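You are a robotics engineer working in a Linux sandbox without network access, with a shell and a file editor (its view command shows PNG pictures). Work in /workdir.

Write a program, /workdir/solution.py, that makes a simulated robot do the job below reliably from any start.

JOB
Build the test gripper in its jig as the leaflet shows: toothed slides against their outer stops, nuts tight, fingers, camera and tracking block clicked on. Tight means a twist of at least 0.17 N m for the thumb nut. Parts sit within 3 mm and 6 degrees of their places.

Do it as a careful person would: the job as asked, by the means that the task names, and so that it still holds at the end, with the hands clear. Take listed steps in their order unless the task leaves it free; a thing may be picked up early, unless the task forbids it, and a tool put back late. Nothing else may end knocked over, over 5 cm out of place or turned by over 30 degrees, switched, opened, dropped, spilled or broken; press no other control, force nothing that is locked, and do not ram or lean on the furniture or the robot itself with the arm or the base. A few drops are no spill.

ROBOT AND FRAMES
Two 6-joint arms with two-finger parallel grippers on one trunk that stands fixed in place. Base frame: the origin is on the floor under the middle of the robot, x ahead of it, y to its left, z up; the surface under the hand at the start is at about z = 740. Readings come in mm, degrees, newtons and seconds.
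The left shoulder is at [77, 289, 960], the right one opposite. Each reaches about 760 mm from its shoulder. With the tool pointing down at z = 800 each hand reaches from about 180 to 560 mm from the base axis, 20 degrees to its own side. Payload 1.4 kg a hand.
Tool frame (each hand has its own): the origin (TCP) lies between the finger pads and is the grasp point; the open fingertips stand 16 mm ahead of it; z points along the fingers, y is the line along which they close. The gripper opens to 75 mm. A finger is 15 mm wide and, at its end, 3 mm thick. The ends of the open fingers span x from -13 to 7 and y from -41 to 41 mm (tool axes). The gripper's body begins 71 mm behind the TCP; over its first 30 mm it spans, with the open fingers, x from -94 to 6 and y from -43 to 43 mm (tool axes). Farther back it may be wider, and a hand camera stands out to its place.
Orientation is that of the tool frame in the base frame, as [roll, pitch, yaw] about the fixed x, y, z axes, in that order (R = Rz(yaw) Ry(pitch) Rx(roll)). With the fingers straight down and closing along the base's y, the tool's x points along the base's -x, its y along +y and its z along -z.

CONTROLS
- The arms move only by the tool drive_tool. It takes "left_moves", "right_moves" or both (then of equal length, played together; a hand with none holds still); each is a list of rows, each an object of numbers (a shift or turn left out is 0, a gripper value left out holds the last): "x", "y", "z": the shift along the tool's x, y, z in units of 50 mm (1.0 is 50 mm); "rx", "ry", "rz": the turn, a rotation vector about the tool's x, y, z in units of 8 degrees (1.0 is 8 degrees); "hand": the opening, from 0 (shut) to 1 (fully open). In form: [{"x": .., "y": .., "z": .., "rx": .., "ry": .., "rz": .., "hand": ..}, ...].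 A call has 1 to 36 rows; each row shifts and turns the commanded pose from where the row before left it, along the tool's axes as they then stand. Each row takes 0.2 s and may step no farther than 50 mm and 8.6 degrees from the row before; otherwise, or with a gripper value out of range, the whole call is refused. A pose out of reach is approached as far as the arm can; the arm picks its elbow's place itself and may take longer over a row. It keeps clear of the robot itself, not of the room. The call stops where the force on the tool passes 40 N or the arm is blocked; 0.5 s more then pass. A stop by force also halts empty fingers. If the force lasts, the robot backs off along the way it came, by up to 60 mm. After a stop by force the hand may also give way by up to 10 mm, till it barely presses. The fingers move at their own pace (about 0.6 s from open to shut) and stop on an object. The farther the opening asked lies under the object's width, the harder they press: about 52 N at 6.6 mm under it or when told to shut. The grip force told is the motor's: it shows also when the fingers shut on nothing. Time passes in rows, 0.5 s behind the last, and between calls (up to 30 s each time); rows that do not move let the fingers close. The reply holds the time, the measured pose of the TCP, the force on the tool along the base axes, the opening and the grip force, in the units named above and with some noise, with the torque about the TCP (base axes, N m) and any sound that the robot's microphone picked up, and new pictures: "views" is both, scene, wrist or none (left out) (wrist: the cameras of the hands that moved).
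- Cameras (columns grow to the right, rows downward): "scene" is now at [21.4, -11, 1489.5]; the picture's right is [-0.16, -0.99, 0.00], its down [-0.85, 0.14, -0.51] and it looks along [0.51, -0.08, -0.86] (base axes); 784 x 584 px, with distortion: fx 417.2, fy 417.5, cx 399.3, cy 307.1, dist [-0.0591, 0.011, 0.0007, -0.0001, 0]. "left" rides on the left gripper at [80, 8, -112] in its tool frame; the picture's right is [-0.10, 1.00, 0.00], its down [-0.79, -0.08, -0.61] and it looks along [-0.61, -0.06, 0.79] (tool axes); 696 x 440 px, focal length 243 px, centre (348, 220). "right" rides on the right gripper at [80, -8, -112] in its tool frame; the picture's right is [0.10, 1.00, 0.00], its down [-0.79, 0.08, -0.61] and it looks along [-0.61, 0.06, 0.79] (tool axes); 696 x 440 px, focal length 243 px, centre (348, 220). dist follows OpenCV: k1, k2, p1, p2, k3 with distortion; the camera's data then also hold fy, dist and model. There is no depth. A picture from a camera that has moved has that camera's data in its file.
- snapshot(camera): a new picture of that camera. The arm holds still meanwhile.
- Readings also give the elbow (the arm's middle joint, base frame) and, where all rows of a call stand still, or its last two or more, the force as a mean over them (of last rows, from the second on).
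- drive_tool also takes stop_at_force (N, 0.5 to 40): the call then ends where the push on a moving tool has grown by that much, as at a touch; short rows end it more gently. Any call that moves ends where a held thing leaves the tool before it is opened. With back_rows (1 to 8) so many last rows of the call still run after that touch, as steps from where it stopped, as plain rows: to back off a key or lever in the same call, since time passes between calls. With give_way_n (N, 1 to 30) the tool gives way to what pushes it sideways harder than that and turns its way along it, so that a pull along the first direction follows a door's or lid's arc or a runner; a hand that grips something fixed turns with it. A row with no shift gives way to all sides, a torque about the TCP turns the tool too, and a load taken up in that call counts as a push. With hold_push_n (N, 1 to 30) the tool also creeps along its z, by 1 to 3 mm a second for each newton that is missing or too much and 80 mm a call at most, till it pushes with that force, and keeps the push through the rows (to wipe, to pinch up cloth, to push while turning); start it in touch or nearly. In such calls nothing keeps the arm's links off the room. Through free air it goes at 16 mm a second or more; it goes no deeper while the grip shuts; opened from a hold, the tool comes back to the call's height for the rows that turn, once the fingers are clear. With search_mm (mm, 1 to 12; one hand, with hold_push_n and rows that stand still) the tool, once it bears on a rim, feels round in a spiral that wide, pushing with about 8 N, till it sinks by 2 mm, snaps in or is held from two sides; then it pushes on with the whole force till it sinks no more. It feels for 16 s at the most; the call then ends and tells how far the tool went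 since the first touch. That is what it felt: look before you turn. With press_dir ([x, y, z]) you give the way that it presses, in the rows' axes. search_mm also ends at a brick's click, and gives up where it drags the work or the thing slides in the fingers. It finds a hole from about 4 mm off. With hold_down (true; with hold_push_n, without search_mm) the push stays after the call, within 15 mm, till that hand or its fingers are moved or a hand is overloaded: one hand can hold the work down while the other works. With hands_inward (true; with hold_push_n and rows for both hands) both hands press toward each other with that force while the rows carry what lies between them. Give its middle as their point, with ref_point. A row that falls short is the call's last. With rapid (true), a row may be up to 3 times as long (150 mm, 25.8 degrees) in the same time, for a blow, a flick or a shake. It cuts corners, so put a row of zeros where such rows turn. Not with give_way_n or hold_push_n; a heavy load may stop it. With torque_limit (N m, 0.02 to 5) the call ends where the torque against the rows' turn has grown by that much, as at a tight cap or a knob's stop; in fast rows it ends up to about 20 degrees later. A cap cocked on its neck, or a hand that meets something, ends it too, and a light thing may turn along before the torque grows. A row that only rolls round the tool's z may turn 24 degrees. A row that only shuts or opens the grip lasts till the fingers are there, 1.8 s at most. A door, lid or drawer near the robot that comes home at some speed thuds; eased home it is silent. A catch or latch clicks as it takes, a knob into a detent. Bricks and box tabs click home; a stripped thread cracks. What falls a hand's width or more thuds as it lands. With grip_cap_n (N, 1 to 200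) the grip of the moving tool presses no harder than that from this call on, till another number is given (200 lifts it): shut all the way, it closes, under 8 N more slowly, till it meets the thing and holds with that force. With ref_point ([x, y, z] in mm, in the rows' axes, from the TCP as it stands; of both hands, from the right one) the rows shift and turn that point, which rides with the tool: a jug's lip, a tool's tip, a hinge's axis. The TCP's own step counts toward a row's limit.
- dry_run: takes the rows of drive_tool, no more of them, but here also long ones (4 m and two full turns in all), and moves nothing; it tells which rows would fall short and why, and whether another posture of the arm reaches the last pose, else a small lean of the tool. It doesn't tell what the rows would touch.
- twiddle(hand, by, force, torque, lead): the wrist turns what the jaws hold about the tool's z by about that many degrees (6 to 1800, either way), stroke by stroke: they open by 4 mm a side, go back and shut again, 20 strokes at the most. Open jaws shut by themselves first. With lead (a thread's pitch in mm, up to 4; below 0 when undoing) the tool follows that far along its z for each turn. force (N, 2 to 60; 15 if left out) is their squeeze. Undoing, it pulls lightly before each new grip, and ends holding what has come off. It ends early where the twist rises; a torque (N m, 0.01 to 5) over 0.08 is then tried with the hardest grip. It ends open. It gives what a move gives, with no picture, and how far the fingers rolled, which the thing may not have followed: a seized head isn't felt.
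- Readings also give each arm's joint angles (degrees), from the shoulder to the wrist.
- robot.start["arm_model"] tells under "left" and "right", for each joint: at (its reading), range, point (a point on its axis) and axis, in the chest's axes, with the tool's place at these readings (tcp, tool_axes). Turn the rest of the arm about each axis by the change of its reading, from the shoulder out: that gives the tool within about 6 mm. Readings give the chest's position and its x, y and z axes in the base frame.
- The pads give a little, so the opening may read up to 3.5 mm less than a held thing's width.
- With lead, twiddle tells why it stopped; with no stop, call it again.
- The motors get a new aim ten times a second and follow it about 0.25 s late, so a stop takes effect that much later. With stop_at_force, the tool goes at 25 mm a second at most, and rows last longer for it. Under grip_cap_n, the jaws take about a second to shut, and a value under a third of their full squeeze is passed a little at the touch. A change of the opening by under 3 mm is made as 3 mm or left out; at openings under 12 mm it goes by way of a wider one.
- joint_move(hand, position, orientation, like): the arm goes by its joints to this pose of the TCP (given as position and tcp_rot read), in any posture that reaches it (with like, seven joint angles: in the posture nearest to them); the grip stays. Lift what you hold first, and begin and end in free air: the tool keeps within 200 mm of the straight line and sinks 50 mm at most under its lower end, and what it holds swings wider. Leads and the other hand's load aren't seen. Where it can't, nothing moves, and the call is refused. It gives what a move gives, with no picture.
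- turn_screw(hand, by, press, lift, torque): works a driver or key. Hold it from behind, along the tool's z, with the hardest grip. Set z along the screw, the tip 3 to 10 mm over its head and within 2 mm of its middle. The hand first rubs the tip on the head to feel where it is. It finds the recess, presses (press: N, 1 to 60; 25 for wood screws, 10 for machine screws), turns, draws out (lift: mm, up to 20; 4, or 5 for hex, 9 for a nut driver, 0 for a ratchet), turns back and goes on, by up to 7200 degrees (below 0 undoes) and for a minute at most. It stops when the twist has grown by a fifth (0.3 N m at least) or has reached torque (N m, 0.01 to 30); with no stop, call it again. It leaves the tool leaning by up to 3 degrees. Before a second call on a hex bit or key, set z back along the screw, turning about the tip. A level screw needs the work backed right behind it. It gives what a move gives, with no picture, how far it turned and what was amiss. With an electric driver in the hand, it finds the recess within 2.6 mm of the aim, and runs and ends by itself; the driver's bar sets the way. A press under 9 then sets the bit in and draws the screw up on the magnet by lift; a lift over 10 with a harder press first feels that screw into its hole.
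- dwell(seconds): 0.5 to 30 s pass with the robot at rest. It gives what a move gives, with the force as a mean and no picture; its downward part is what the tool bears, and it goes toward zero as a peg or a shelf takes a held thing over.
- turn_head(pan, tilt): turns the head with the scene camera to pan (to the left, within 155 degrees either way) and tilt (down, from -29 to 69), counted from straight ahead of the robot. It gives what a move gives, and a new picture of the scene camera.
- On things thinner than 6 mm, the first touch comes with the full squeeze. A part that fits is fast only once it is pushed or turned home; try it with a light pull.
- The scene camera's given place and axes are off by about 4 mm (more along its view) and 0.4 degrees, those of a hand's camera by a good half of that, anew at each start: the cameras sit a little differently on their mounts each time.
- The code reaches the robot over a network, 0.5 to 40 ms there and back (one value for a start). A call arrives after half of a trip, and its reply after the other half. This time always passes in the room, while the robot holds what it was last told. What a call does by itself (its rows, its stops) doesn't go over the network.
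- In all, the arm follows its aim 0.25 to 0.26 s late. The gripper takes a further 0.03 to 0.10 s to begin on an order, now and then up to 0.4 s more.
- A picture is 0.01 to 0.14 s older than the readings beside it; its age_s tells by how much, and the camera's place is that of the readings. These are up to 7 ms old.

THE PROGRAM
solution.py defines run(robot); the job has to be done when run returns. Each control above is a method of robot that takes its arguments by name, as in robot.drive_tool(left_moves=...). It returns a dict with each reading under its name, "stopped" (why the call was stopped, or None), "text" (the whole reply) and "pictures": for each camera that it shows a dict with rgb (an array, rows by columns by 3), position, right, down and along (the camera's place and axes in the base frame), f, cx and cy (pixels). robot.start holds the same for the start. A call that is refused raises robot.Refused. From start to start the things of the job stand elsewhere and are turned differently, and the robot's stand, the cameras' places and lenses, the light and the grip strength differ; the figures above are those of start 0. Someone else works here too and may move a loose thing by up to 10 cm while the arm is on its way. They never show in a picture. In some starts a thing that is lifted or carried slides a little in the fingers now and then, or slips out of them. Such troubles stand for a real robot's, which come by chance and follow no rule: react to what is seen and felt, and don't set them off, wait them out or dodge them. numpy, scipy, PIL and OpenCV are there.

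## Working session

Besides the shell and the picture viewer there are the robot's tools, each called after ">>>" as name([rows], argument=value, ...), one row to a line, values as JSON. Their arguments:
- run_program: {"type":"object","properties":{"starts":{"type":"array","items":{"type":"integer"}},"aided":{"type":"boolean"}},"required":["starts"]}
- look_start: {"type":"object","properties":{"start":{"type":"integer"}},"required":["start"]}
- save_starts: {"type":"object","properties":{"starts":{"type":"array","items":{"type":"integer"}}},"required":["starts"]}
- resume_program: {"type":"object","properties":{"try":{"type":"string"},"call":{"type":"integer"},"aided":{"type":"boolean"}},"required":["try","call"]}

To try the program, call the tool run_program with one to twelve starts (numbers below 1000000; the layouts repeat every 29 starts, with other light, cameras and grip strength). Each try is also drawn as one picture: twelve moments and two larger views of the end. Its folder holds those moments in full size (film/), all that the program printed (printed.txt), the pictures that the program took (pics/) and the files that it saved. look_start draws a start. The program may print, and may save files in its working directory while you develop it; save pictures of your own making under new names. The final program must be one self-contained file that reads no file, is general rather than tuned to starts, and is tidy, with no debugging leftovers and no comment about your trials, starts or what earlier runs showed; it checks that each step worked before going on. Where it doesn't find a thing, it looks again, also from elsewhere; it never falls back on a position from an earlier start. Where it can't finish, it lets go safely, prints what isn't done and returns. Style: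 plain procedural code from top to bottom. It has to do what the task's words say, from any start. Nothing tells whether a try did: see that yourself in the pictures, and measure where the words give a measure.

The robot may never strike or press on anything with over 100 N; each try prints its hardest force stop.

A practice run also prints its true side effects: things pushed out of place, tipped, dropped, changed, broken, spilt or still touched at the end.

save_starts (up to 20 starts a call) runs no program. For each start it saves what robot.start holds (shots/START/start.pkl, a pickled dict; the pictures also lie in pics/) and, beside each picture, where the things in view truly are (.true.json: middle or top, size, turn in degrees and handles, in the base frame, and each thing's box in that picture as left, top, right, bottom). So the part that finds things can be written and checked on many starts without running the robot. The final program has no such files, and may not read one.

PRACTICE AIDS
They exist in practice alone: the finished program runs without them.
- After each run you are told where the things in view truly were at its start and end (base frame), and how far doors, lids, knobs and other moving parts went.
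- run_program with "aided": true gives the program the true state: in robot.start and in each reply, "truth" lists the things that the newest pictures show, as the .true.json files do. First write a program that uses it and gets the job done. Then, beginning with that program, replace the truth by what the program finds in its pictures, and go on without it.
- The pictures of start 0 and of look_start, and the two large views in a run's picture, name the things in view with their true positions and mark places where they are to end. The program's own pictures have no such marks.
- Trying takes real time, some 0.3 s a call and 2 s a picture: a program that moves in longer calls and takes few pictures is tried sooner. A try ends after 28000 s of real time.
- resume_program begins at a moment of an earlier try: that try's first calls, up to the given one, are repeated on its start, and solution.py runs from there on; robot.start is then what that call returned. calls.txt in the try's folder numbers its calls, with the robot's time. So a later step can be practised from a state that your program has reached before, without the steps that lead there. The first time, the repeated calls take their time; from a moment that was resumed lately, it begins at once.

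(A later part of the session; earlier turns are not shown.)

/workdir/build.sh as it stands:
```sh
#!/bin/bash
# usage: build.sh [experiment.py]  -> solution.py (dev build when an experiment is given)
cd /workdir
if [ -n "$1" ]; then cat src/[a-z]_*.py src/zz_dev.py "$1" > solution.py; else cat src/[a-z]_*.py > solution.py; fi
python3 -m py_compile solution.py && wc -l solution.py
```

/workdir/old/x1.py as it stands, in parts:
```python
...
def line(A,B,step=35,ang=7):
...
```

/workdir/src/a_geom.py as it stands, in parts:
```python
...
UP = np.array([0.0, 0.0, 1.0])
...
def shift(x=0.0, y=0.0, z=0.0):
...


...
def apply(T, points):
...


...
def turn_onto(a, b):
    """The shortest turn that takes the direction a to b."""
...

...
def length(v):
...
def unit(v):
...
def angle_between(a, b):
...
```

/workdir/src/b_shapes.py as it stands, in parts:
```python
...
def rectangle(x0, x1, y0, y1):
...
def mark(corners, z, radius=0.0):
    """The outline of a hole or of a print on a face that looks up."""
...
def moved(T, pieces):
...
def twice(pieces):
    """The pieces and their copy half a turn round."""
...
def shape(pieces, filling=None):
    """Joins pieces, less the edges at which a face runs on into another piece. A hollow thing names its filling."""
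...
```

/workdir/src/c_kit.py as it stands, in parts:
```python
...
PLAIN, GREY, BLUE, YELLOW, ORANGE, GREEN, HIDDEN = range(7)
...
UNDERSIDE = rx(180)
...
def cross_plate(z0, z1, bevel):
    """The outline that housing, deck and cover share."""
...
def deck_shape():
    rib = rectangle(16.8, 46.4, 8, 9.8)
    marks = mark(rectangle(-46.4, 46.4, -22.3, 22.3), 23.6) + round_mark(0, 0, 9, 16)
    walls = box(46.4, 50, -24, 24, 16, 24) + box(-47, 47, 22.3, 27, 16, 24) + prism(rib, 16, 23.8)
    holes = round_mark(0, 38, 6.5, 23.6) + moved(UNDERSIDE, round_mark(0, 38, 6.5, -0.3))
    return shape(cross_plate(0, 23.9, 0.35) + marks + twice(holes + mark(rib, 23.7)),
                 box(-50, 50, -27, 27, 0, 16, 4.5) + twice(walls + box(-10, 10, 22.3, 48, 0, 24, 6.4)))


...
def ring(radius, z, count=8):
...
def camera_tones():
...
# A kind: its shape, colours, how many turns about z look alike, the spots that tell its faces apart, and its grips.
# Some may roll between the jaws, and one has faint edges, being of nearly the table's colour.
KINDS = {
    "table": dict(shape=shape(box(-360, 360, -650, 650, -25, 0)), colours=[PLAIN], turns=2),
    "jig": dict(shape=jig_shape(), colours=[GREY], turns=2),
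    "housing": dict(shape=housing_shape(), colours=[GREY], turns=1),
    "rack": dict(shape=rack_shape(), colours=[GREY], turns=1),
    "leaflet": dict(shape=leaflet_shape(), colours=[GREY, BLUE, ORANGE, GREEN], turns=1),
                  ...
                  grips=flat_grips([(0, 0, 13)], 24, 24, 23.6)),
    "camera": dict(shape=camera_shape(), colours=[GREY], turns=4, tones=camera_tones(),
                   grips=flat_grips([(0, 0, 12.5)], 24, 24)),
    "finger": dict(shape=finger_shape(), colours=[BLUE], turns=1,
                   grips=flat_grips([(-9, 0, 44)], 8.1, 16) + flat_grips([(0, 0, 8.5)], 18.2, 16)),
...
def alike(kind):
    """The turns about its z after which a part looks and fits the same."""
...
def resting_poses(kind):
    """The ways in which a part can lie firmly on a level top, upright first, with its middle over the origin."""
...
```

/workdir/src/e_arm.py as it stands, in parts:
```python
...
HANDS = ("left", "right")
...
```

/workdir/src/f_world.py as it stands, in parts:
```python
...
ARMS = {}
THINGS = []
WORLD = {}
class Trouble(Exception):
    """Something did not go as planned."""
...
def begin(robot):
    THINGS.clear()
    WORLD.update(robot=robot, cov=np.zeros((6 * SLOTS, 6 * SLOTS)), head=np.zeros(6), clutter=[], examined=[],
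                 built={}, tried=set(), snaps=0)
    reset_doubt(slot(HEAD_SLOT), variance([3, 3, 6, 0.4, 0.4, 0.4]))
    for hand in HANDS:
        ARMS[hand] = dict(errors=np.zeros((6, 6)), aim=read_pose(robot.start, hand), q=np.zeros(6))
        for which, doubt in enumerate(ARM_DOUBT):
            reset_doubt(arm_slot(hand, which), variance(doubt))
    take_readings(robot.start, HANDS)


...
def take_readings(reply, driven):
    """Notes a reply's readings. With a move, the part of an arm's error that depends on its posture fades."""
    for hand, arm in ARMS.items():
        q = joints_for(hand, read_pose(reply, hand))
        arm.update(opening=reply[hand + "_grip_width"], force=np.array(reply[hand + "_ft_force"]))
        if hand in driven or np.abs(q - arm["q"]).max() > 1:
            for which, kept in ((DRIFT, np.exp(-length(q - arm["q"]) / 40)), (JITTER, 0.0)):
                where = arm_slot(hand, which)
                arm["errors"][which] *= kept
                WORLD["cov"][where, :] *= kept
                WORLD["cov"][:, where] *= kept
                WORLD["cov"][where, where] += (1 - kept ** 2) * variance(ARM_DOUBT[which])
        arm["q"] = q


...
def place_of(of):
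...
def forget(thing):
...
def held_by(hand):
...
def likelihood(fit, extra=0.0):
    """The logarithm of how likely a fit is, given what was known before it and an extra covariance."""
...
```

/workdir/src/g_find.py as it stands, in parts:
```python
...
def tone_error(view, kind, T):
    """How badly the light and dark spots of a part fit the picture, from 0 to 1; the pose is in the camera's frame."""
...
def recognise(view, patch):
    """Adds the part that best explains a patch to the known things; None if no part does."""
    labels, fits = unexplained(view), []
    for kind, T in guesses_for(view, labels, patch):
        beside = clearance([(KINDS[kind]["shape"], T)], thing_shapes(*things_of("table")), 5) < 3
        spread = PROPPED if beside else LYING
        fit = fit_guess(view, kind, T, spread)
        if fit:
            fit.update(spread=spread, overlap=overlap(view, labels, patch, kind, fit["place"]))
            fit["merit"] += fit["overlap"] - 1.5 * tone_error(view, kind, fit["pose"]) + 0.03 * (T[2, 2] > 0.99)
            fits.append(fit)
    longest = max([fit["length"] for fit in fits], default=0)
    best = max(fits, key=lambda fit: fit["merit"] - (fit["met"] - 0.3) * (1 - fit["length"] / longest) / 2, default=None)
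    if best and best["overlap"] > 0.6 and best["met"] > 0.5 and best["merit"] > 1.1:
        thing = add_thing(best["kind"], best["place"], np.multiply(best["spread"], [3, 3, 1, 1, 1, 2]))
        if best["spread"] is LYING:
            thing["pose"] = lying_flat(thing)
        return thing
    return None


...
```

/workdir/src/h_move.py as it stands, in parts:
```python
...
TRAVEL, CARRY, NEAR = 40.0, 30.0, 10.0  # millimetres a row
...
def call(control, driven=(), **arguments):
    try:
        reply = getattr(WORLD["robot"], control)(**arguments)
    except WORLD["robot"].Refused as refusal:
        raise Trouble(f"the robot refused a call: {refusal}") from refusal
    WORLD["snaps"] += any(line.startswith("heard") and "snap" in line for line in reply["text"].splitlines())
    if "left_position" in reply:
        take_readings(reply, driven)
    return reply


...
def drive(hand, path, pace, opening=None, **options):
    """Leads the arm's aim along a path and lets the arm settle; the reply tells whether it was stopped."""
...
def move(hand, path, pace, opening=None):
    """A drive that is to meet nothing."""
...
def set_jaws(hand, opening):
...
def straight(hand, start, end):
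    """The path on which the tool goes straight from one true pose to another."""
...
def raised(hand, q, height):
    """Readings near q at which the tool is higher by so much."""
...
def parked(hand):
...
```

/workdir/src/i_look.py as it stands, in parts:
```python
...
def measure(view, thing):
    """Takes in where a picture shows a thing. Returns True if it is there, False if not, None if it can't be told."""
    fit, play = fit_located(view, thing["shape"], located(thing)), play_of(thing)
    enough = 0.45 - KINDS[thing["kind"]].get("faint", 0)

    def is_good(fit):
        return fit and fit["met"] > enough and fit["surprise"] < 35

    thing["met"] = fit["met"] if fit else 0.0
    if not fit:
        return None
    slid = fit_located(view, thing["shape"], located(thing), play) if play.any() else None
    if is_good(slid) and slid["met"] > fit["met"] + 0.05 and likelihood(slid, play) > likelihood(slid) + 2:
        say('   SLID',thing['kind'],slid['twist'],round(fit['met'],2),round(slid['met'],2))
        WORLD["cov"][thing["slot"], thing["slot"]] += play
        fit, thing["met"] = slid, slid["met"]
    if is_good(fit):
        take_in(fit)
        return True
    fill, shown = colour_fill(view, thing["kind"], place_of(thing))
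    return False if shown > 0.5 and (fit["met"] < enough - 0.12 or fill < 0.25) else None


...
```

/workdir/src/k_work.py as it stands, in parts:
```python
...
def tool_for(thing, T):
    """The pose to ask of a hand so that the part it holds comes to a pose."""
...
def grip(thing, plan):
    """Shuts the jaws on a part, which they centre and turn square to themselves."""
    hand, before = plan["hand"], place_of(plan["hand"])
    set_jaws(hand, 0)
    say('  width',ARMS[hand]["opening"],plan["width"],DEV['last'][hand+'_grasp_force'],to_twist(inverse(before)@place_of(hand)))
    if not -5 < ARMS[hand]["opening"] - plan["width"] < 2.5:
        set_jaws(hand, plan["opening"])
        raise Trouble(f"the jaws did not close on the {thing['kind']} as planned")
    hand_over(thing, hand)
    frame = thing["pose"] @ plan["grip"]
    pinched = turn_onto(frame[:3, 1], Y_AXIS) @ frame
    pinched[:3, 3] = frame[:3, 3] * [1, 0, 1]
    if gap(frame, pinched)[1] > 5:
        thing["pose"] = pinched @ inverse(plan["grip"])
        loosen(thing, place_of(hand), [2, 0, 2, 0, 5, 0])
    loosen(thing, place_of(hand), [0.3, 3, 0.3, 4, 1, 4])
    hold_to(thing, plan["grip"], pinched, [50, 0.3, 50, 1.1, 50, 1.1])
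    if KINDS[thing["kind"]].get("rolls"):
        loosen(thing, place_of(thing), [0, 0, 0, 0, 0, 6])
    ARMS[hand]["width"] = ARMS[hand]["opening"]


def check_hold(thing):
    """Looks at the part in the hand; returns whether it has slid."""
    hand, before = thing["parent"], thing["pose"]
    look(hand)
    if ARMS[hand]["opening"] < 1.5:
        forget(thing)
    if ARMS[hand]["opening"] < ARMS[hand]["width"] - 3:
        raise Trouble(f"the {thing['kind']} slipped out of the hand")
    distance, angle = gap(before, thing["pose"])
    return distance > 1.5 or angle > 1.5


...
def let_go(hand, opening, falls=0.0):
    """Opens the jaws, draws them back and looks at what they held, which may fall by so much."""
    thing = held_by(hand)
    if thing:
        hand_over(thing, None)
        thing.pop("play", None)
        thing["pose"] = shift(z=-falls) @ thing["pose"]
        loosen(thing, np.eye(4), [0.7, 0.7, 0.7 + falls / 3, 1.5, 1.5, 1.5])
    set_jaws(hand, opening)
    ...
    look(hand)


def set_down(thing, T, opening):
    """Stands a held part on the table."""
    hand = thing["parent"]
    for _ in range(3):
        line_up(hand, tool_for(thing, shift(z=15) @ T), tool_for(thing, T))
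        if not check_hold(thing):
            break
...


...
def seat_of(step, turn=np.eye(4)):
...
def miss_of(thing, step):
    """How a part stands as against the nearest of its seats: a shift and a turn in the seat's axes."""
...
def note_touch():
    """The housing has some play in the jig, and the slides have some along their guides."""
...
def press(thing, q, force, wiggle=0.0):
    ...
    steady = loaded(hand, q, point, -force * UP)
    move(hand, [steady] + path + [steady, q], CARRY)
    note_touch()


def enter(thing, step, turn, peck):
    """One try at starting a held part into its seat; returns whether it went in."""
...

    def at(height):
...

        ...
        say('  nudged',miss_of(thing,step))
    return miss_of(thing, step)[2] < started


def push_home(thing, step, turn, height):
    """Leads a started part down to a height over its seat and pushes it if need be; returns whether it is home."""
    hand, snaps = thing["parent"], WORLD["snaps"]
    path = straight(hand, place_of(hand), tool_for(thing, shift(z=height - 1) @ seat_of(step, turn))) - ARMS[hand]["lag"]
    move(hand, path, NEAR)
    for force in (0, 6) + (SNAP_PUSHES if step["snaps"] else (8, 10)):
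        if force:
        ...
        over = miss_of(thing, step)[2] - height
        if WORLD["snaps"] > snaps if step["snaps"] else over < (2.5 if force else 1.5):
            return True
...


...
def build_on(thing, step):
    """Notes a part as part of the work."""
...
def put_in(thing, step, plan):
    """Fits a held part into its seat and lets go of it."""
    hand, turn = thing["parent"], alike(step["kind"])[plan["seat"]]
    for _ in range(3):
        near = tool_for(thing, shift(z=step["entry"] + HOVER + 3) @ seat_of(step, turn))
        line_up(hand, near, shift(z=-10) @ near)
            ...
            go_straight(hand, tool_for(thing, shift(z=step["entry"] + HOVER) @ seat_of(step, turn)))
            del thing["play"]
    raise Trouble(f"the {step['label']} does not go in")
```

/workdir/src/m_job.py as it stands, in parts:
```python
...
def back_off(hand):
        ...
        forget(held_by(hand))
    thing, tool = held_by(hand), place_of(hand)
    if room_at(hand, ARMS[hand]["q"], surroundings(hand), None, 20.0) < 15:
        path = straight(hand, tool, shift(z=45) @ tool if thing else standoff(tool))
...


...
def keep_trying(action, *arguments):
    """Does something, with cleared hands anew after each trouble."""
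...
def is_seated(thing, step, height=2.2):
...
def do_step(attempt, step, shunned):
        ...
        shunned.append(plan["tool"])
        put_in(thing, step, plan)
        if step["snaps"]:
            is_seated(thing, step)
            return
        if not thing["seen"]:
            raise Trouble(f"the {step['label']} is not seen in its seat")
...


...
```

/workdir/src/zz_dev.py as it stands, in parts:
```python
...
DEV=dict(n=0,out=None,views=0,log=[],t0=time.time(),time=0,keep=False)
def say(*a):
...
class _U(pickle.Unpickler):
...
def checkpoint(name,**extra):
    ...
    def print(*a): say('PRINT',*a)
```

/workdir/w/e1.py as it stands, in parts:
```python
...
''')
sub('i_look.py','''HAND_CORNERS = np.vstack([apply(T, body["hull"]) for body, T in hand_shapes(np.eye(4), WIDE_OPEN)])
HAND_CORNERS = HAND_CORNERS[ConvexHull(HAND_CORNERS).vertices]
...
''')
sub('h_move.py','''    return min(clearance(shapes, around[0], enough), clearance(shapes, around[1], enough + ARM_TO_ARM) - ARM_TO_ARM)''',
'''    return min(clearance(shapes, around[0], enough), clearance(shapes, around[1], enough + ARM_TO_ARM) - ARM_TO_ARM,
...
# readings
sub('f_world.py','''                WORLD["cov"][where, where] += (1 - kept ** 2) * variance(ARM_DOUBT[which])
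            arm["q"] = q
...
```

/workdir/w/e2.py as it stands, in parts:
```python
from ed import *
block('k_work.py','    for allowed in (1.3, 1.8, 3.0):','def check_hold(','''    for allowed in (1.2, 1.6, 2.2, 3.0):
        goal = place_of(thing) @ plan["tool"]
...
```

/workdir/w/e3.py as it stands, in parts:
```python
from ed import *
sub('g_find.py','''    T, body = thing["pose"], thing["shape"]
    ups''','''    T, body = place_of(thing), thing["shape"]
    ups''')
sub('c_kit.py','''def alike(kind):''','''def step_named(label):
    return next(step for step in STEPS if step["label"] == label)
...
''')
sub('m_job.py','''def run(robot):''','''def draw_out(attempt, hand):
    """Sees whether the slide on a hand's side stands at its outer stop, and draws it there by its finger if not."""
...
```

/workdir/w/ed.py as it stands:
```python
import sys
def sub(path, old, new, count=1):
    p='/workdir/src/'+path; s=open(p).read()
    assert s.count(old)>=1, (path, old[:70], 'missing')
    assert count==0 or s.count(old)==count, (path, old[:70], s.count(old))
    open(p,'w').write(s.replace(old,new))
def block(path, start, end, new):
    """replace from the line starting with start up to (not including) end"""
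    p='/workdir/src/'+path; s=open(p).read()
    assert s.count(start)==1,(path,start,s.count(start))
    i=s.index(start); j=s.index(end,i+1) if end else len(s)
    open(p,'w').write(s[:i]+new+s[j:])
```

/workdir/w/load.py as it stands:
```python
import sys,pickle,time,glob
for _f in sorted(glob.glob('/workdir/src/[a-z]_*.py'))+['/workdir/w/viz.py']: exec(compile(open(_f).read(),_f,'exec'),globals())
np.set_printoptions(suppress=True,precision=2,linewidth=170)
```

View /workdir/w/b.png

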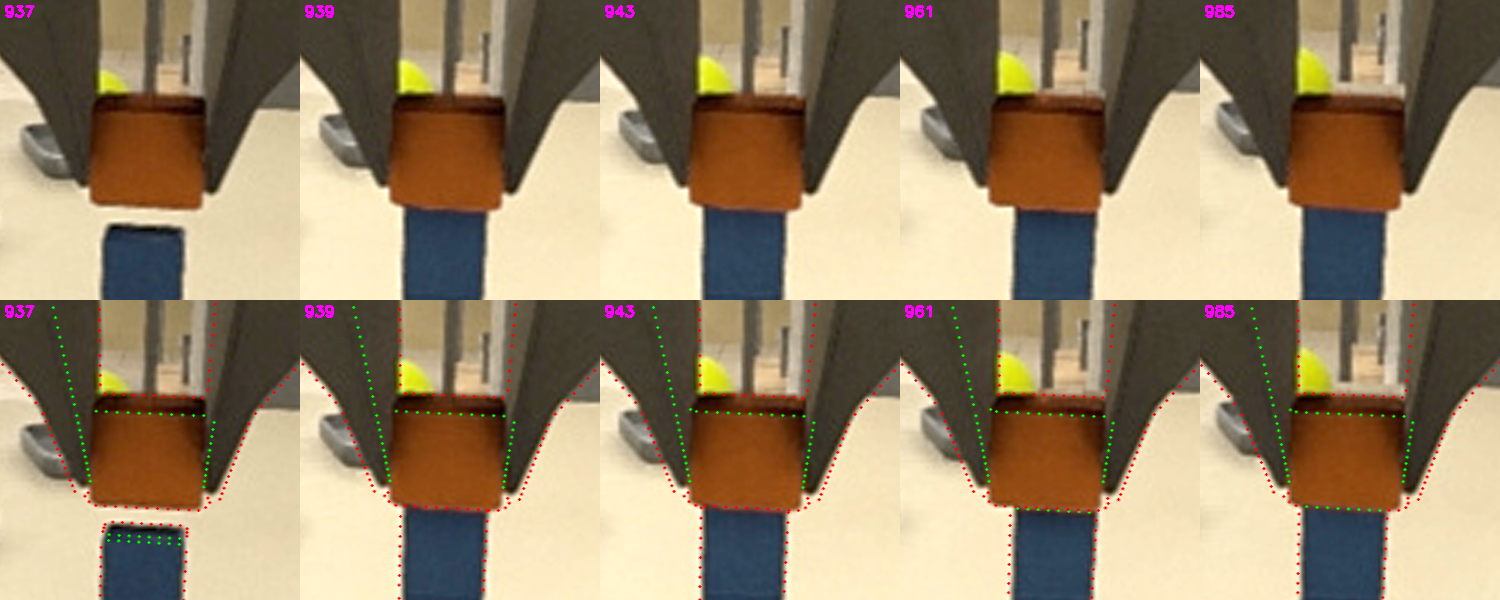

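View /workdir/w/a.png

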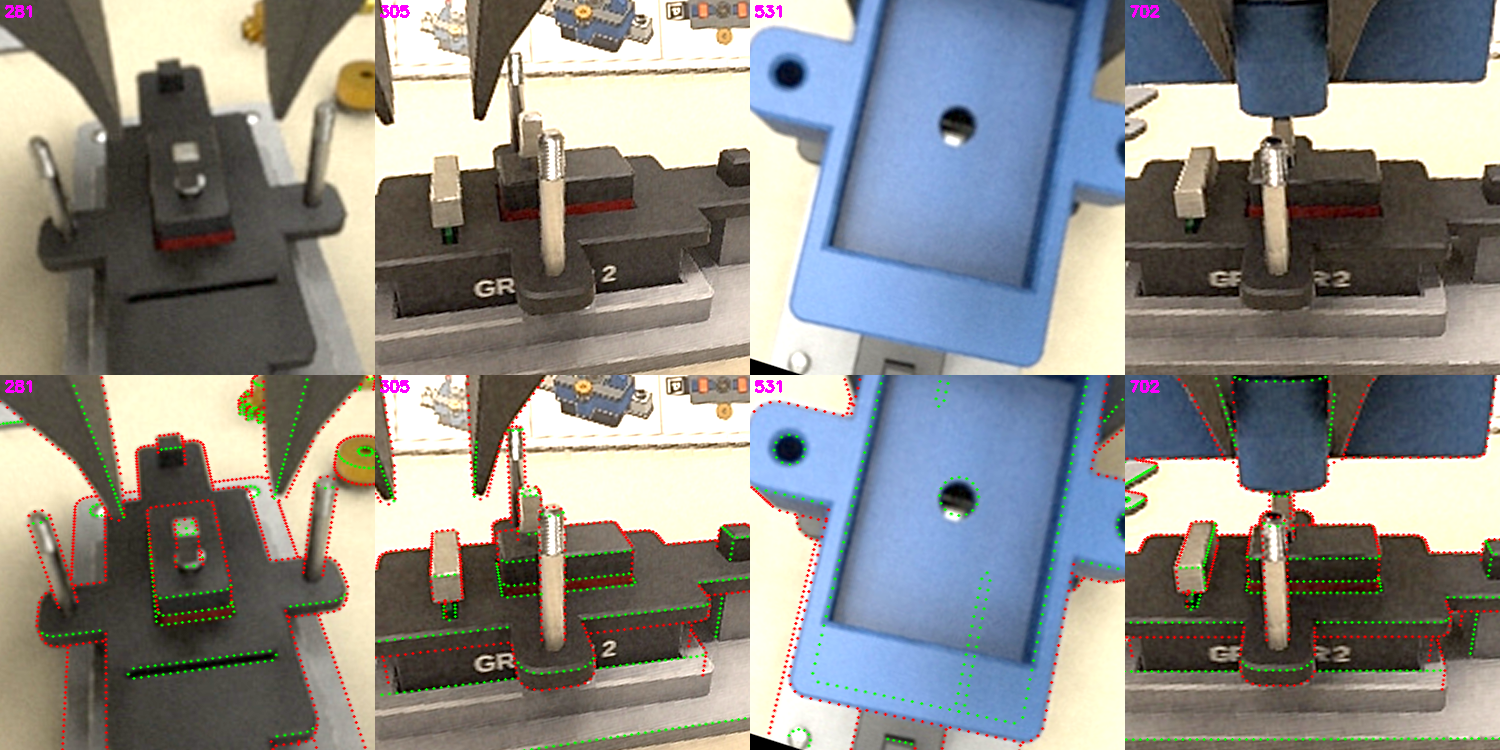

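```bash
cd /workdir; python3 w/v.py 49_15 deck 75 43 53 316 336 && cp w/a.png w/b.png; python3 w/v.py 49_15 deck 75 338 348 351 531
```

```text
(no output)
```

View /workdir/w/b.png

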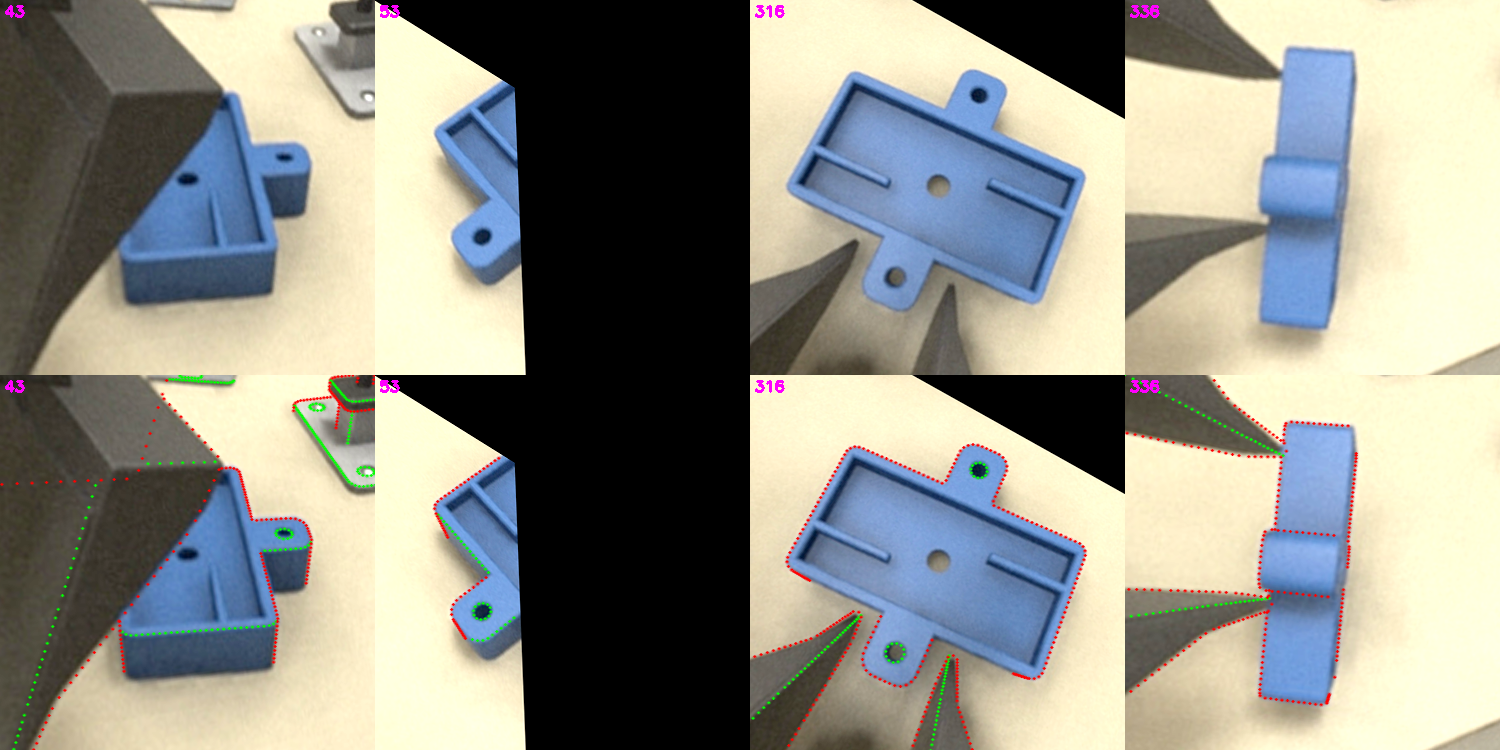

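View /workdir/w/a.png

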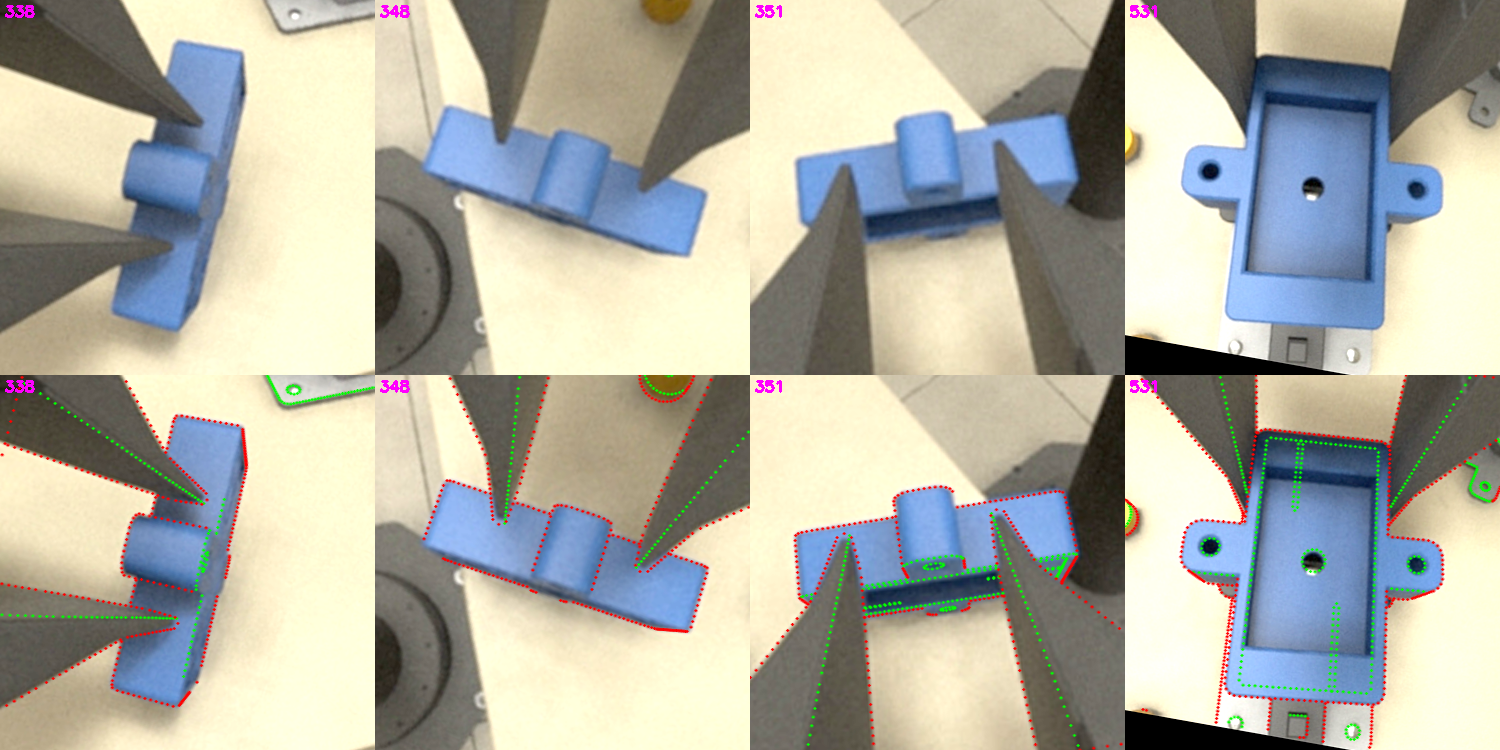

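```bash
cd /workdir/w && python3 - <<'EOF'
from ed import *
sub('h_move.py','''    WORLD["snaps"] += any(line.startswith("heard") and "snap" in line for line in reply["text"].splitlines())''',
'''    WORLD["snapped"] |= any(line.startswith("heard") and "snap" in line for line in reply["text"].splitlines())''')
sub('f_world.py','built={}, tried=set(), snaps=0)','built={}, tried=set(), handled=set(), snapped=False)')
sub('i_look.py','''    if is_good(slid) and slid["met"] > fit["met"] + 0.05 and likelihood(slid, play) > likelihood(slid) + 2:''',
'''    if (is_good(slid) and slid["met"] > fit["met"] + 0.05 + 0.014 * length(slid["twist"])
            and likelihood(slid, play) > likelihood(slid) + 2):''')
sub('c_kit.py','''    return shape(cross_plate(0, 23.9, 0.35) + marks + twice(holes + mark(rib, 23.7)),''',
'''    hollow = moved(UNDERSIDE, mark(rectangle(-33, 33, -21.5, 21.5), -0.3))
    return shape(cross_plate(0, 23.9, 0.35) + marks + hollow + twice(holes + mark(rib, 23.7)),''')
EOF
cd /workdir; cat > w/t2.py <<'EOF'
exec(open('/workdir/w/dev.py').read())
for kind,d in KINDS.items():
    if 'grips' not in d: continue
    body=d['shape']
    solids = [ConvexHull(points) for points in body["hulls"]]
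    com=np.average([s.points.mean(0) for s in solids], 0, [s.volume for s in solids])
    out=[]
    for r in resting_poses(kind):
        P=apply(r,body['hull']); c=apply(r,com); foot=P[P[:,2]<0.3,:2]
        try: m=-(ConvexHull(foot).equations@np.r_[c[:2],1]).max()
        except Exception: m=0
        out.append(f"{r[2,:3].round(2)}:{np.degrees(np.arctan2(m,c[2])):.0f}")
    print(kind,' '.join(out))
EOF
python3 w/t2.py; cat src/b_shapes.py | sed -n 95,202p
```

```text
servo [0. 0. 1.]:32 [0. 1. 0.]:56 [ 0. -1.  0.]:56 [1. 0. 0.]:26 [-1.  0.  0.]:26 [-0.54  0.   -0.84]:17
card [0. 0. 1.]:2 [-0.99  0.    0.12]:47 [ 0.  0. -1.]:19
deck [0. 0. 1.]:78 [ 0.  0. -1.]:73 [-0.45 -0.89 -0.  ]:12 [-0.45  0.89 -0.  ]:12 [0. 1. 0.]:4 [1. 0. 0.]:11
pinion [0. 0. 1.]:63 [ 0.61  0.61 -0.51]:15 [ 0.22 -0.84 -0.5 ]:13 [-0.84  0.22 -0.5 ]:13 [ 0.  0. -1.]:29
slide [0. 0. 1.]:62 [ 0.    0.7  -0.71]:42 [ 0.38 -0.93  0.  ]:3 [-0.99  0.   -0.15]:7
cover [0. 0. 1.]:86 [ 0.  0. -1.]:42
nut [0. 0. 1.]:35 [ 0.  0. -1.]:62 [-0.55  0.55  0.63]:14 [ 0.71 -0.71  0.  ]:16
block [0. 0. 1.]:45 [ 0.  0. -1.]:45 [-1.  0.  0.]:43 [0. 1. 0.]:43 [ 0. -1.  0.]:43 [1. 0. 0.]:43
camera [0. 0. 1.]:44 [0. 1. 0.]:41 [ 0.  0. -1.]:23 [ 0.43  0.43 -0.79]:5
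finger [0. 0. 1.]:13 [-0.  1. -0.]:45 [ 0. -1.  0.]:45 [0.99 0.   0.12]:45 [-0.94  0.   -0.35]:40
tip [0. 0. 1.]:38 [1. 0. 0.]:52 [ 0.  0. -1.]:38 [ 0. -1.  0.]:27


def post(x, y, side, z0, z1, chamfer):
    """A square post with a chamfered end."""
    rings = [(side / 2, z0), (side / 2, z1 - chamfer), (side / 2 - chamfer, z1)]
    return convex([(x + a * half, y + b * half, z) for half, z in rings for a in (-1, 1) for b in (-1, 1)])


def mark(corners, z, radius=0.0):
    """The outline of a hole or of a print on a face that looks up."""
    points, normals, _ = contour(corners, radius)
    return [dict(edges=edge_rows(lifted(points, z), cross(UP, normals), UP, UP, 0, MARK))]


def square_mark(x, y, side, z, radius=0.0):
    return mark(rectangle(x - side / 2, x + side / 2, y - side / 2, y + side / 2), z, radius)


def round_mark(x, y, diameter, z):
    return square_mark(x, y, diameter, z, diameter / 2 - 1e-3)


def band(corners, z, radius):
    """A level line round an upright wall."""
    points, normals, _ = contour(corners, radius)
    return [dict(edges=edge_rows(lifted(points, z), cross(UP, normals), normals, normals, 0, MARK))]


def moved(T, pieces):
    result = []
    for piece in pieces:
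        edges = piece["edges"].copy()
        edges[:, :3] = apply(T, edges[:, :3])
        for i in (3, 6, 9):
            edges[:, i:i + 3] = edges[:, i:i + 3] @ T[:3, :3].T
        result.append(dict(edges=edges))
        if "planes" in piece:
            normals = piece["planes"][:, :3] @ T[:3, :3].T
            result[-1].update(planes=np.c_[normals, piece["planes"][:, 3] + normals @ T[:3, 3]],
                              hull=apply(T, piece["hull"]))
    return result


def twice(pieces):
    """The pieces and their copy half a turn round."""
    return pieces + moved(rz(180), pieces)


def shape(pieces, filling=None):
    """Joins pieces, less the edges at which a face runs on into another piece. A hollow thing names its filling."""
    solids = [p for p in pieces if "planes" in p]
    kept = []
    for piece in pieces:
        e = piece["edges"]
        keep = np.ones(len(e), bool)
        for other in solids:
            if other is not piece and "planes" in piece:
                for a, b in ((e[:, 6:9], e[:, 9:12]), (e[:, 9:12], e[:, 6:9])):
                    probe = e[:, :3] + (e[:, 12:13] + 0.3) * a + np.where(e[:, 13:] == SMOOTH, 0, e[:, 12:13] - 0.1) * b
                    keep &= (probe @ other["planes"][:, :3].T - other["planes"][:, 3]).max(1) > 0
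        kept.append(e[keep])
    solids = filling or solids
    most = max(len(s["planes"]) for s in solids)
    hull = np.vstack([s["hull"] for s in solids])
    centre = (hull.min(0) + hull.max(0)) / 2
    reach = np.linalg.norm(hull - centre, axis=1).max()
    rims = np.vstack([s["edges"] for s in solids])
    probes = np.vstack([hull, rims[:, :3] + rims[:, 12:13] * unit(rims[:, 6:9] + rims[:, 9:12])])
    cells = np.floor(probes / np.clip(reach / 10, 3.0, 20.0))
    return dict(edges=np.vstack(kept), hulls=[s["hull"] for s in solids], centre=centre, reach=reach,
                planes=np.array([np.resize(s["planes"], (most, 4)) for s in solids]),
                hull=hull[ConvexHull(hull).vertices], probes=probes[np.unique(cells, axis=0, return_index=True)[1]])


def distance_to(body, points):
    """How far at least points lie outside a shape, in its frame; negative inside."""
    planes = body["planes"]
    heights = planes[..., :3].reshape(-1, 3) @ points.T - planes[..., 3].reshape(-1, 1)
    return heights.reshape(len(planes), -1, len(points)).max(1).min(0)


def least_distances(body, T, groups):
    """For each group of points, how far at least it lies outside a shape at a pose; exact only near it."""
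    points = apply(inverse(T), groups)
    distances = np.linalg.norm(points - body["centre"], axis=-1) - body["reach"]
    near = distances < 50
    if near.any():
        distances[near] = distance_to(body, points[near])
    return distances.min(-1)


def clearance(first, second, enough):
    """The least distance between two lists of (shape, pose), up to a distance that is enough."""
    least = enough
    centres = np.array([apply(T, body["centre"]) for body, T in second]).reshape(-1, 3)
    reaches = np.array([body["reach"] for body, _ in second])
    for body, T in first:
        apart = np.linalg.norm(centres - apply(T, body["centre"]), axis=1) - reaches - body["reach"]
        for other, U in (second[i] for i in np.flatnonzero(apart < least)):
            relative = inverse(U) @ T
            for a, b, into in ((body, other, relative), (other, body, inverse(relative))):
                points = apply(into, a["probes"])
                points = points[np.linalg.norm(points - b["centre"], axis=1) < b["reach"] + max(least, 0)]
                if len(points):
                    least = min(least, distance_to(b, points).min())
    return least
```

```bash
cd /workdir/w && python3 - <<'EOF'
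from ed import *
block('c_kit.py','def resting_poses(kind):',None,'''def rights_itself(kind, up, slope):
    """Whether a part that lies with this side up has its weight raised by any tilt of this slope."""
    body = KINDS[kind]["shape"]
    if "weight" not in body:
        solids = [ConvexHull(points) for points in body["hulls"]]
        body["weight"] = np.average([s.points.mean(0) for s in solids], 0, [s.volume for s in solids])
    heights = apply(turn_onto(up, UP), body["hull"] - body["weight"]) @ np.vstack([UP, unit(ring(slope, 1, 16))]).T
    return heights.min(0).argmax() == 0


def resting_poses(kind):
    """The ways in which a part can lie on a level top, upright first, with its middle over the origin."""
    if "rests" not in KINDS[kind]:
        body, ups = KINDS[kind]["shape"], [UP]
        faces = ConvexHull(body["hull"] - body["centre"]).equations
        for up in -faces[np.argsort(-faces[:, 3]), :3] if "grips" in KINDS[kind] else []:
            is_new = angle_between(alike(kind)[:, None, :3, :3] @ up, np.array(ups)).min() > 16
            if is_new and rights_itself(kind, up, 0.12):
                ups.append(up)
        turns = [turn_onto(up, UP) for up in ups]
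        KINDS[kind]["rests"] = [shift(*-apply(T, body["centre"])[:2], -apply(T, body["hull"])[:, 2].min()) @ T
                                for T in turns]
    return KINDS[kind]["rests"]


def steady_poses(kind):
    """The ways of lying that rest on a flat face and are not easily upset."""
    return [rest for rest in resting_poses(kind)
            if np.abs(rest[2, :3]).max() > 0.999 and rights_itself(kind, rest[2, :3], 0.43)]


''')
block('j_plan.py','def steady_poses(kind):',None,'')
EOF
cd /workdir; cat >> w/t2.py <<'EOF'
for kind,d in KINDS.items():
    if 'grips' in d: print(kind,[r[2,:3].round(1).tolist() for r in steady_poses(kind)])
EOF
python3 w/t2.py; tail -c 300 src/j_plan.py | cat -A | tail -5; grep -a -n "card" runs/049_start14/out.txt | grep -v " look " | head -30 | cut -c1-220
```

```text
servo [0. 0. 1.]:32 [0. 1. 0.]:56 [ 0. -1.  0.]:56 [-0.54  0.   -0.84]:17 [-1.  0.  0.]:26 [1. 0. 0.]:26
card [0. 0. 1.]:2 [-0.99  0.    0.12]:47 [ 0.  0. -1.]:19
deck [0. 0. 1.]:78 [ 0.  0. -1.]:73 [-0.45 -0.89 -0.  ]:12 [-0.45  0.89 -0.  ]:12 [0. 1. 0.]:4 [1. 0. 0.]:11
pinion [0. 0. 1.]:63 [ 0.  0. -1.]:29 [-0.61 -0.61 -0.51]:15 [-0.84  0.22 -0.5 ]:13 [-0.22  0.84 -0.5 ]:13
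slide [0. 0. 1.]:62 [ 0.    0.7  -0.71]:42 [ 0.38 -0.92 -0.06]:1 [-0.98  0.01 -0.18]:0
cover [0. 0. 1.]:86 [ 0.  0. -1.]:42
nut [0. 0. 1.]:35 [ 0.  0. -1.]:62 [-0.55 -0.55  0.63]:14 [ 0.71 -0.71  0.  ]:16
block [0. 0. 1.]:45 [ 0.  0. -1.]:45 [-1.  0.  0.]:43 [0. 1. 0.]:43 [ 0. -1.  0.]:43 [1. 0. 0.]:43
camera [0. 0. 1.]:44 [1. 0. 0.]:41 [ 0.  0. -1.]:23 [ 0.43  0.43 -0.79]:5
finger [0. 0. 1.]:13 [-0.94  0.   -0.35]:40 [-0.  1. -0.]:45 [ 0. -1.  0.]:45 [0.99 0.   0.12]:45
tip [0. 0. 1.]:38 [1. 0. 0.]:52 [ 0.  0. -1.]:38 [ 0. -1.  0.]:27
servo [[0.0, 0.0, 1.0], [0.0, 1.0, 0.0], [0.0, -1.0, 0.0], [-1.0, 0.0, 0.0], [1.0, 0.0, 0.0]]
card [[0.0, 0.0, -1.0]]
deck [[0.0, 0.0, 1.0], [0.0, 0.0, -1.0]]
pinion [[0.0, 0.0, 1.0], [0.0, 0.0, -1.0]]
slide [[0.0, 0.0, 1.0]]
cover [[0.0, 0.0, 1.0], [0.0, 0.0, -1.0]]
nut [[0.0, 0.0, 1.0], [0.0, 0.0, -1.0]]
block [[0.0, 0.0, 1.0], [0.0, 0.0, -1.0], [-1.0, 0.0, 0.0], [0.0, 1.0, 0.0], [0.0, -1.0, 0.0], [1.0, 0.0, 0.0]]
camera [[0.0, 0.0, 1.0], [1.0, 0.0, 0.0], [0.0, 0.0, -1.0]]
finger [[0.0, 0.0, 1.0], [-0.0, 1.0, -0.0], [0.0, -1.0, 0.0]]
tip [[0.0, 0.0, 1.0], [1.0, 0.0, 0.0], [0.0, 0.0, -1.0], [0.0, -1.0, 0.0]]
                        seat=end - len(starts) if goals[end] else None, chain=len(chain),$
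                        cost=costs[start, hold] + costs[end, hold])$
    raise Trouble(f"no way was found to grasp the {kind}")$
$
$
73:[62 t154 r179] card [ 616.2 -114.6  762.8] -90.6 [ 0.04 -0.01  1.  ]
108:[100 t230 r243] driver card plan right chain 2 cost 5.4 w 8 26 26 grip [ 0.  0. 31.] tcp [-0.   -3.72 33.1 ] lean 40 q [ 48.  45.  97.   7.  64. -34.]
120:[117 t260 r261] PRINT Trouble: no way was found to take the driver card.
150:[156 t345 r330] PRINT Trouble: the driver card was not found.
160:[168 t378 r353] PRINT Trouble: the driver card was not found.
169:[180 t409 r374] PRINT Trouble: the driver card was not found.
178:[192 t436 r395] PRINT Trouble: the driver card was not found.
188:[204 t467 r418] PRINT Trouble: the driver card was not found.
197:[216 t498 r437] PRINT Trouble: the driver card was not found.
198:[216 t498 r437] PRINT Stopped, as too many tries have failed. Not done: driver card, guide deck, pinion, left slide, right slide, cover, far thumb nut, near thumb nut, tracking block, wrist camera, left finger, right
```

```bash
cd /workdir/w && python3 - <<'EOF'
from ed import *
sub('c_kit.py','''    body = KINDS[kind]["shape"]
    if "weight" not in body:
        solids = [ConvexHull(points) for points in body["hulls"]]
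        body["weight"] = np.average([s.points.mean(0) for s in solids], 0, [s.volume for s in solids])
    heights = apply(turn_onto(up, UP), body["hull"] - body["weight"]) @''','''    body = KINDS[kind]["shape"]
    heights = apply(turn_onto(up, UP), body["hull"] - body["balance"]) @''')
sub('c_kit.py','ConvexHull(body["hull"] - body["centre"])','ConvexHull(body["hull"] - body["balance"])')
sub('b_shapes.py','''    return dict(edges=np.vstack(kept), hulls=[s["hull"] for s in solids], centre=centre, reach=reach,
''','''    balance = np.average([s["hull"].mean(0) for s in solids], 0, [ConvexHull(s["hull"]).volume for s in solids])
    return dict(edges=np.vstack(kept), hulls=[s["hull"] for s in solids], centre=centre, reach=reach, balance=balance,
''')
sub('c_kit.py','''# Some may roll between the jaws, and one has faint edges, being of nearly the table's colour.''',
'''# Some may roll between the jaws, some are as likely to lie as to stand, and one has faint edges, being of nearly the
# table's colour.''')
sub('c_kit.py','''turns=4, tones=camera_tones(),''','''turns=4, tones=camera_tones(), lies=True,''')
sub('c_kit.py','''colours=[BLUE], turns=1,''','''colours=[BLUE], turns=1, lies=True,''')
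sub('g_find.py','''            fit["merit"] += fit["overlap"] - 1.5 * tone_error(view, kind, fit["pose"]) + 0.03 * (T[2, 2] > 0.99)
            fits.append(fit)
    longest = max([fit["length"] for fit in fits], default=0)
    best = max(fits, key=lambda fit: fit["merit"] - (fit["met"] - 0.3) * (1 - fit["length"] / longest) / 2, default=None)
''','''            fit["merit"] += fit["overlap"] - 1.5 * tone_error(view, kind, fit["pose"])
            fits.append(fit)
    longest = max([fit["length"] for fit in fits], default=0)

    def rank(fit):
        may_lie = KINDS[fit["kind"]].get("lies") or fit["kind"] in WORLD["handled"]
        unlikely = 0 if fit["place"][2, 2] > 0.9 else 0.03 if may_lie else 0.2
        return fit["merit"] - (fit["met"] - 0.3) * (1 - fit["length"] / longest) / 2 - unlikely

    best = max(fits, key=rank, default=None)
''')
sub('g_find.py','''best["merit"] > 1.1:''','''best["merit"] > 1.08:''')
sub('k_work.py','''    hand, before = plan["hand"], place_of(plan["hand"])
    set_jaws(hand, 0)
''','''    hand, before = plan["hand"], place_of(plan["hand"])
    WORLD["handled"].add(thing["kind"])
    set_jaws(hand, 0)
''')
# snap logic
sub('k_work.py','''    move(hand, [steady] + path + [steady, q], CARRY)
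    note_touch()''','''    drive(hand, [steady] + path + [steady, q], CARRY)
    note_touch()''')
sub('k_work.py','''    return miss_of(thing, step)[2] < started
''','''    return miss_of(thing, step)[2] < started or has_snapped(step)
''')
sub('k_work.py','''def enter(thing, step, turn, peck):''','''def has_snapped(step):
    return step["snaps"] and WORLD["snapped"]


def enter(thing, step, turn, peck):''')
sub('k_work.py','''    hand, snaps = thing["parent"], WORLD["snaps"]
    path = straight(hand, place_of(hand), tool_for(thing, shift(z=height - 1) @ seat_of(step, turn))) - ARMS[hand]["lag"]
    move(hand, path, NEAR)
''','''    hand = thing["parent"]
    path = straight(hand, place_of(hand), tool_for(thing, shift(z=height - 1) @ seat_of(step, turn))) - ARMS[hand]["lag"]
    move(hand, path, NEAR)
''')
sub('k_work.py','''        if WORLD["snaps"] > snaps if step["snaps"] else over < (2.5 if force else 1.5):''','''        if WORLD["snapped"] if step["snaps"] else over < (2.5 if force else 1.5):''')
sub('k_work.py','''    hand, turn = thing["parent"], alike(step["kind"])[plan["seat"]]
    for _ in range(3):''','''    hand, turn = thing["parent"], alike(step["kind"])[plan["seat"]]
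    WORLD["snapped"] = False
    for _ in range(3):''')
EOF
cd /workdir; python3 w/t2.py | head -4; cat x/full.py x/res.py; cat w/load.py
```

```text
servo [0. 0. 1.]:32 [0. 1. 0.]:56 [ 0. -1.  0.]:56 [1. 0. 0.]:26 [-1.  0.  0.]:26 [-0.54  0.   -0.84]:17
card [0. 0. 1.]:2 [-0.99  0.    0.12]:47 [ 0.  0. -1.]:19
deck [0. 0. 1.]:78 [ 0.  0. -1.]:73 [-0.45 -0.89 -0.  ]:12 [-0.45  0.89 -0.  ]:12 [0. 1. 0.]:4 [1. 0. 0.]:11
pinion [0. 0. 1.]:63 [ 0.61  0.61 -0.51]:15 [ 0.22 -0.84 -0.5 ]:13 [-0.84  0.22 -0.5 ]:13 [ 0.  0. -1.]:29
_run=run
def run(robot):
    try: _run(robot)
    except Exception: say(traceback.format_exc())
    say('END')
def run(robot):
    restore(robot,CK); resync()
    try:
        for step in STEPS[FIRST:]:
            checkpoint(f"s{STEPS.index(step)}")
            keep_trying(do_step, step, [])
            if step["label"] == "near thumb nut": keep_trying(retighten)
        checkpoint("s15")
        for hand in HANDS: keep_trying(draw_out, hand)
        clear_hands()
    except Exception: say(traceback.format_exc())
    say('END')
import sys,pickle,time,glob
for _f in sorted(glob.glob('/workdir/src/[a-z]_*.py'))+['/workdir/w/viz.py']: exec(compile(open(_f).read(),_f,'exec'),globals())
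np.set_printoptions(suppress=True,precision=2,linewidth=170)
```

```bash
cd /workdir/w && python3 - <<'EOF'
from ed import *
sub('k_work.py','''    if ARMS[hand]["opening"] < ARMS[hand]["width"] - 3:''','''    if held_by(hand) is not thing or ARMS[hand]["opening"] < ARMS[hand]["width"] - 3:''')
sub('k_work.py','''    hand, turn = thing["parent"], alike(step["kind"])[plan["seat"]]
    WORLD["snapped"] = False
''','''    hand, turn, jams = thing["parent"], alike(step["kind"])[plan["seat"]], 0
''')
sub('k_work.py','''            del thing["play"]
    raise Trouble(f"the {step['label']} does not go in")
''','''            del thing["play"]
            jams += 1
            if jams == 3:
                break
    raise Trouble(f"the {step['label']} does not go in")


def snap_on(thing, step, plan):
    """Once a part has been heard to snap on it belongs to the work, whatever comes after, and is never pulled at."""
    WORLD["snapped"] = False
    try:
        put_in(thing, step, plan)
    finally:
        if WORLD["snapped"] and step["label"] not in WORLD["built"]:
            forget(thing)
            THINGS.append(thing)
            build_on(thing, step)
''')
sub('f_world.py','''        arm.update(opening=reply[hand + "_grip_width"], force=np.array(reply[hand + "_ft_force"]))''',
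'''        arm.update(opening=reply[hand + "_grip_width"], squeeze=reply[hand + "_grasp_force"])
        arm['force']=np.array(reply[hand + "_ft_force"])  # DEV''')
sub('m_job.py','''    thing, tool = held_by(hand), place_of(hand)
    if room_at''','''    thing = held_by(hand)
    if not thing and ARMS[hand]["squeeze"] > 10:
        set_jaws(hand, ARMS[hand]["opening"] + 12)
    tool = place_of(hand)
    if room_at''')
sub('m_job.py','''        put_in(thing, step, plan)
        if step["snaps"]:
            is_seated(thing, step)
            return
''','''        if step["snaps"]:
            return snap_on(thing, step, plan)
        put_in(thing, step, plan)
''')
EOF
cd /workdir; cat > x/survey.py <<'EOF'
def run(robot):
    begin(robot)
    try:
        for hand in HANDS:
            move(hand, [raised(hand, ARMS[hand]["q"], 40), parked(hand)], TRAVEL)
        keep_trying(survey)
        checkpoint("s0")
    except Exception: say(traceback.format_exc())
    say('END')
EOF
./build.sh x/survey.py; sed -n 1,12p runs/049_start13/out.txt | cut -c1-200; sed -n 1,5p runs/049_start15/out.txt | cut -c1-200; ls runs/049_start13/pics | head -5;  ls runs/049_start15/pics | head -5
```

```text
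2609 solution.py
[4 t7 r6] PRINT Trouble: the rack was not found.
[6 t9 r10] PRINT Trouble: the rack was not found.
[11 t16 r18]   look left hous71 jig66 rack66 
[13 t24 r22]   look left hous68 jig46 
[15 t30 r24]   look left hous68 jig63 rack?34 [1.66, 1.66] 
[17 t37 r28]   look left hous71 jig58 rack46 
[19 t43 r31]   look left hous71 jig?40 [1.11, 1.11] 
[21 t46 r33]   look left hous68 jig71 rack45 
[25 t58 r40]   look right hous81 jig82 
[27 t66 r46]   look right hous70 jig55 rack68 
[29 t72 r50]   look right hous71 jig78 
[31 t76 r52]   look right hous72 jig69 
[4 t6 r7] PRINT Trouble: the leaflet was not found.
[9 t13 r14]   look left hous67 jig?40 [1.07, 1.07] 
[11 t21 r18]   look left hous66 jig55 rack47 
[13 t26 r21]   look left hous63 jig50 
[15 t34 r24]   look left hous53 jig65 
000_left.json
000_left.png
000_right.json
000_right.png
000_scene.json
000_left.json
000_left.png
000_right.json
000_right.png
000_scene.json
```

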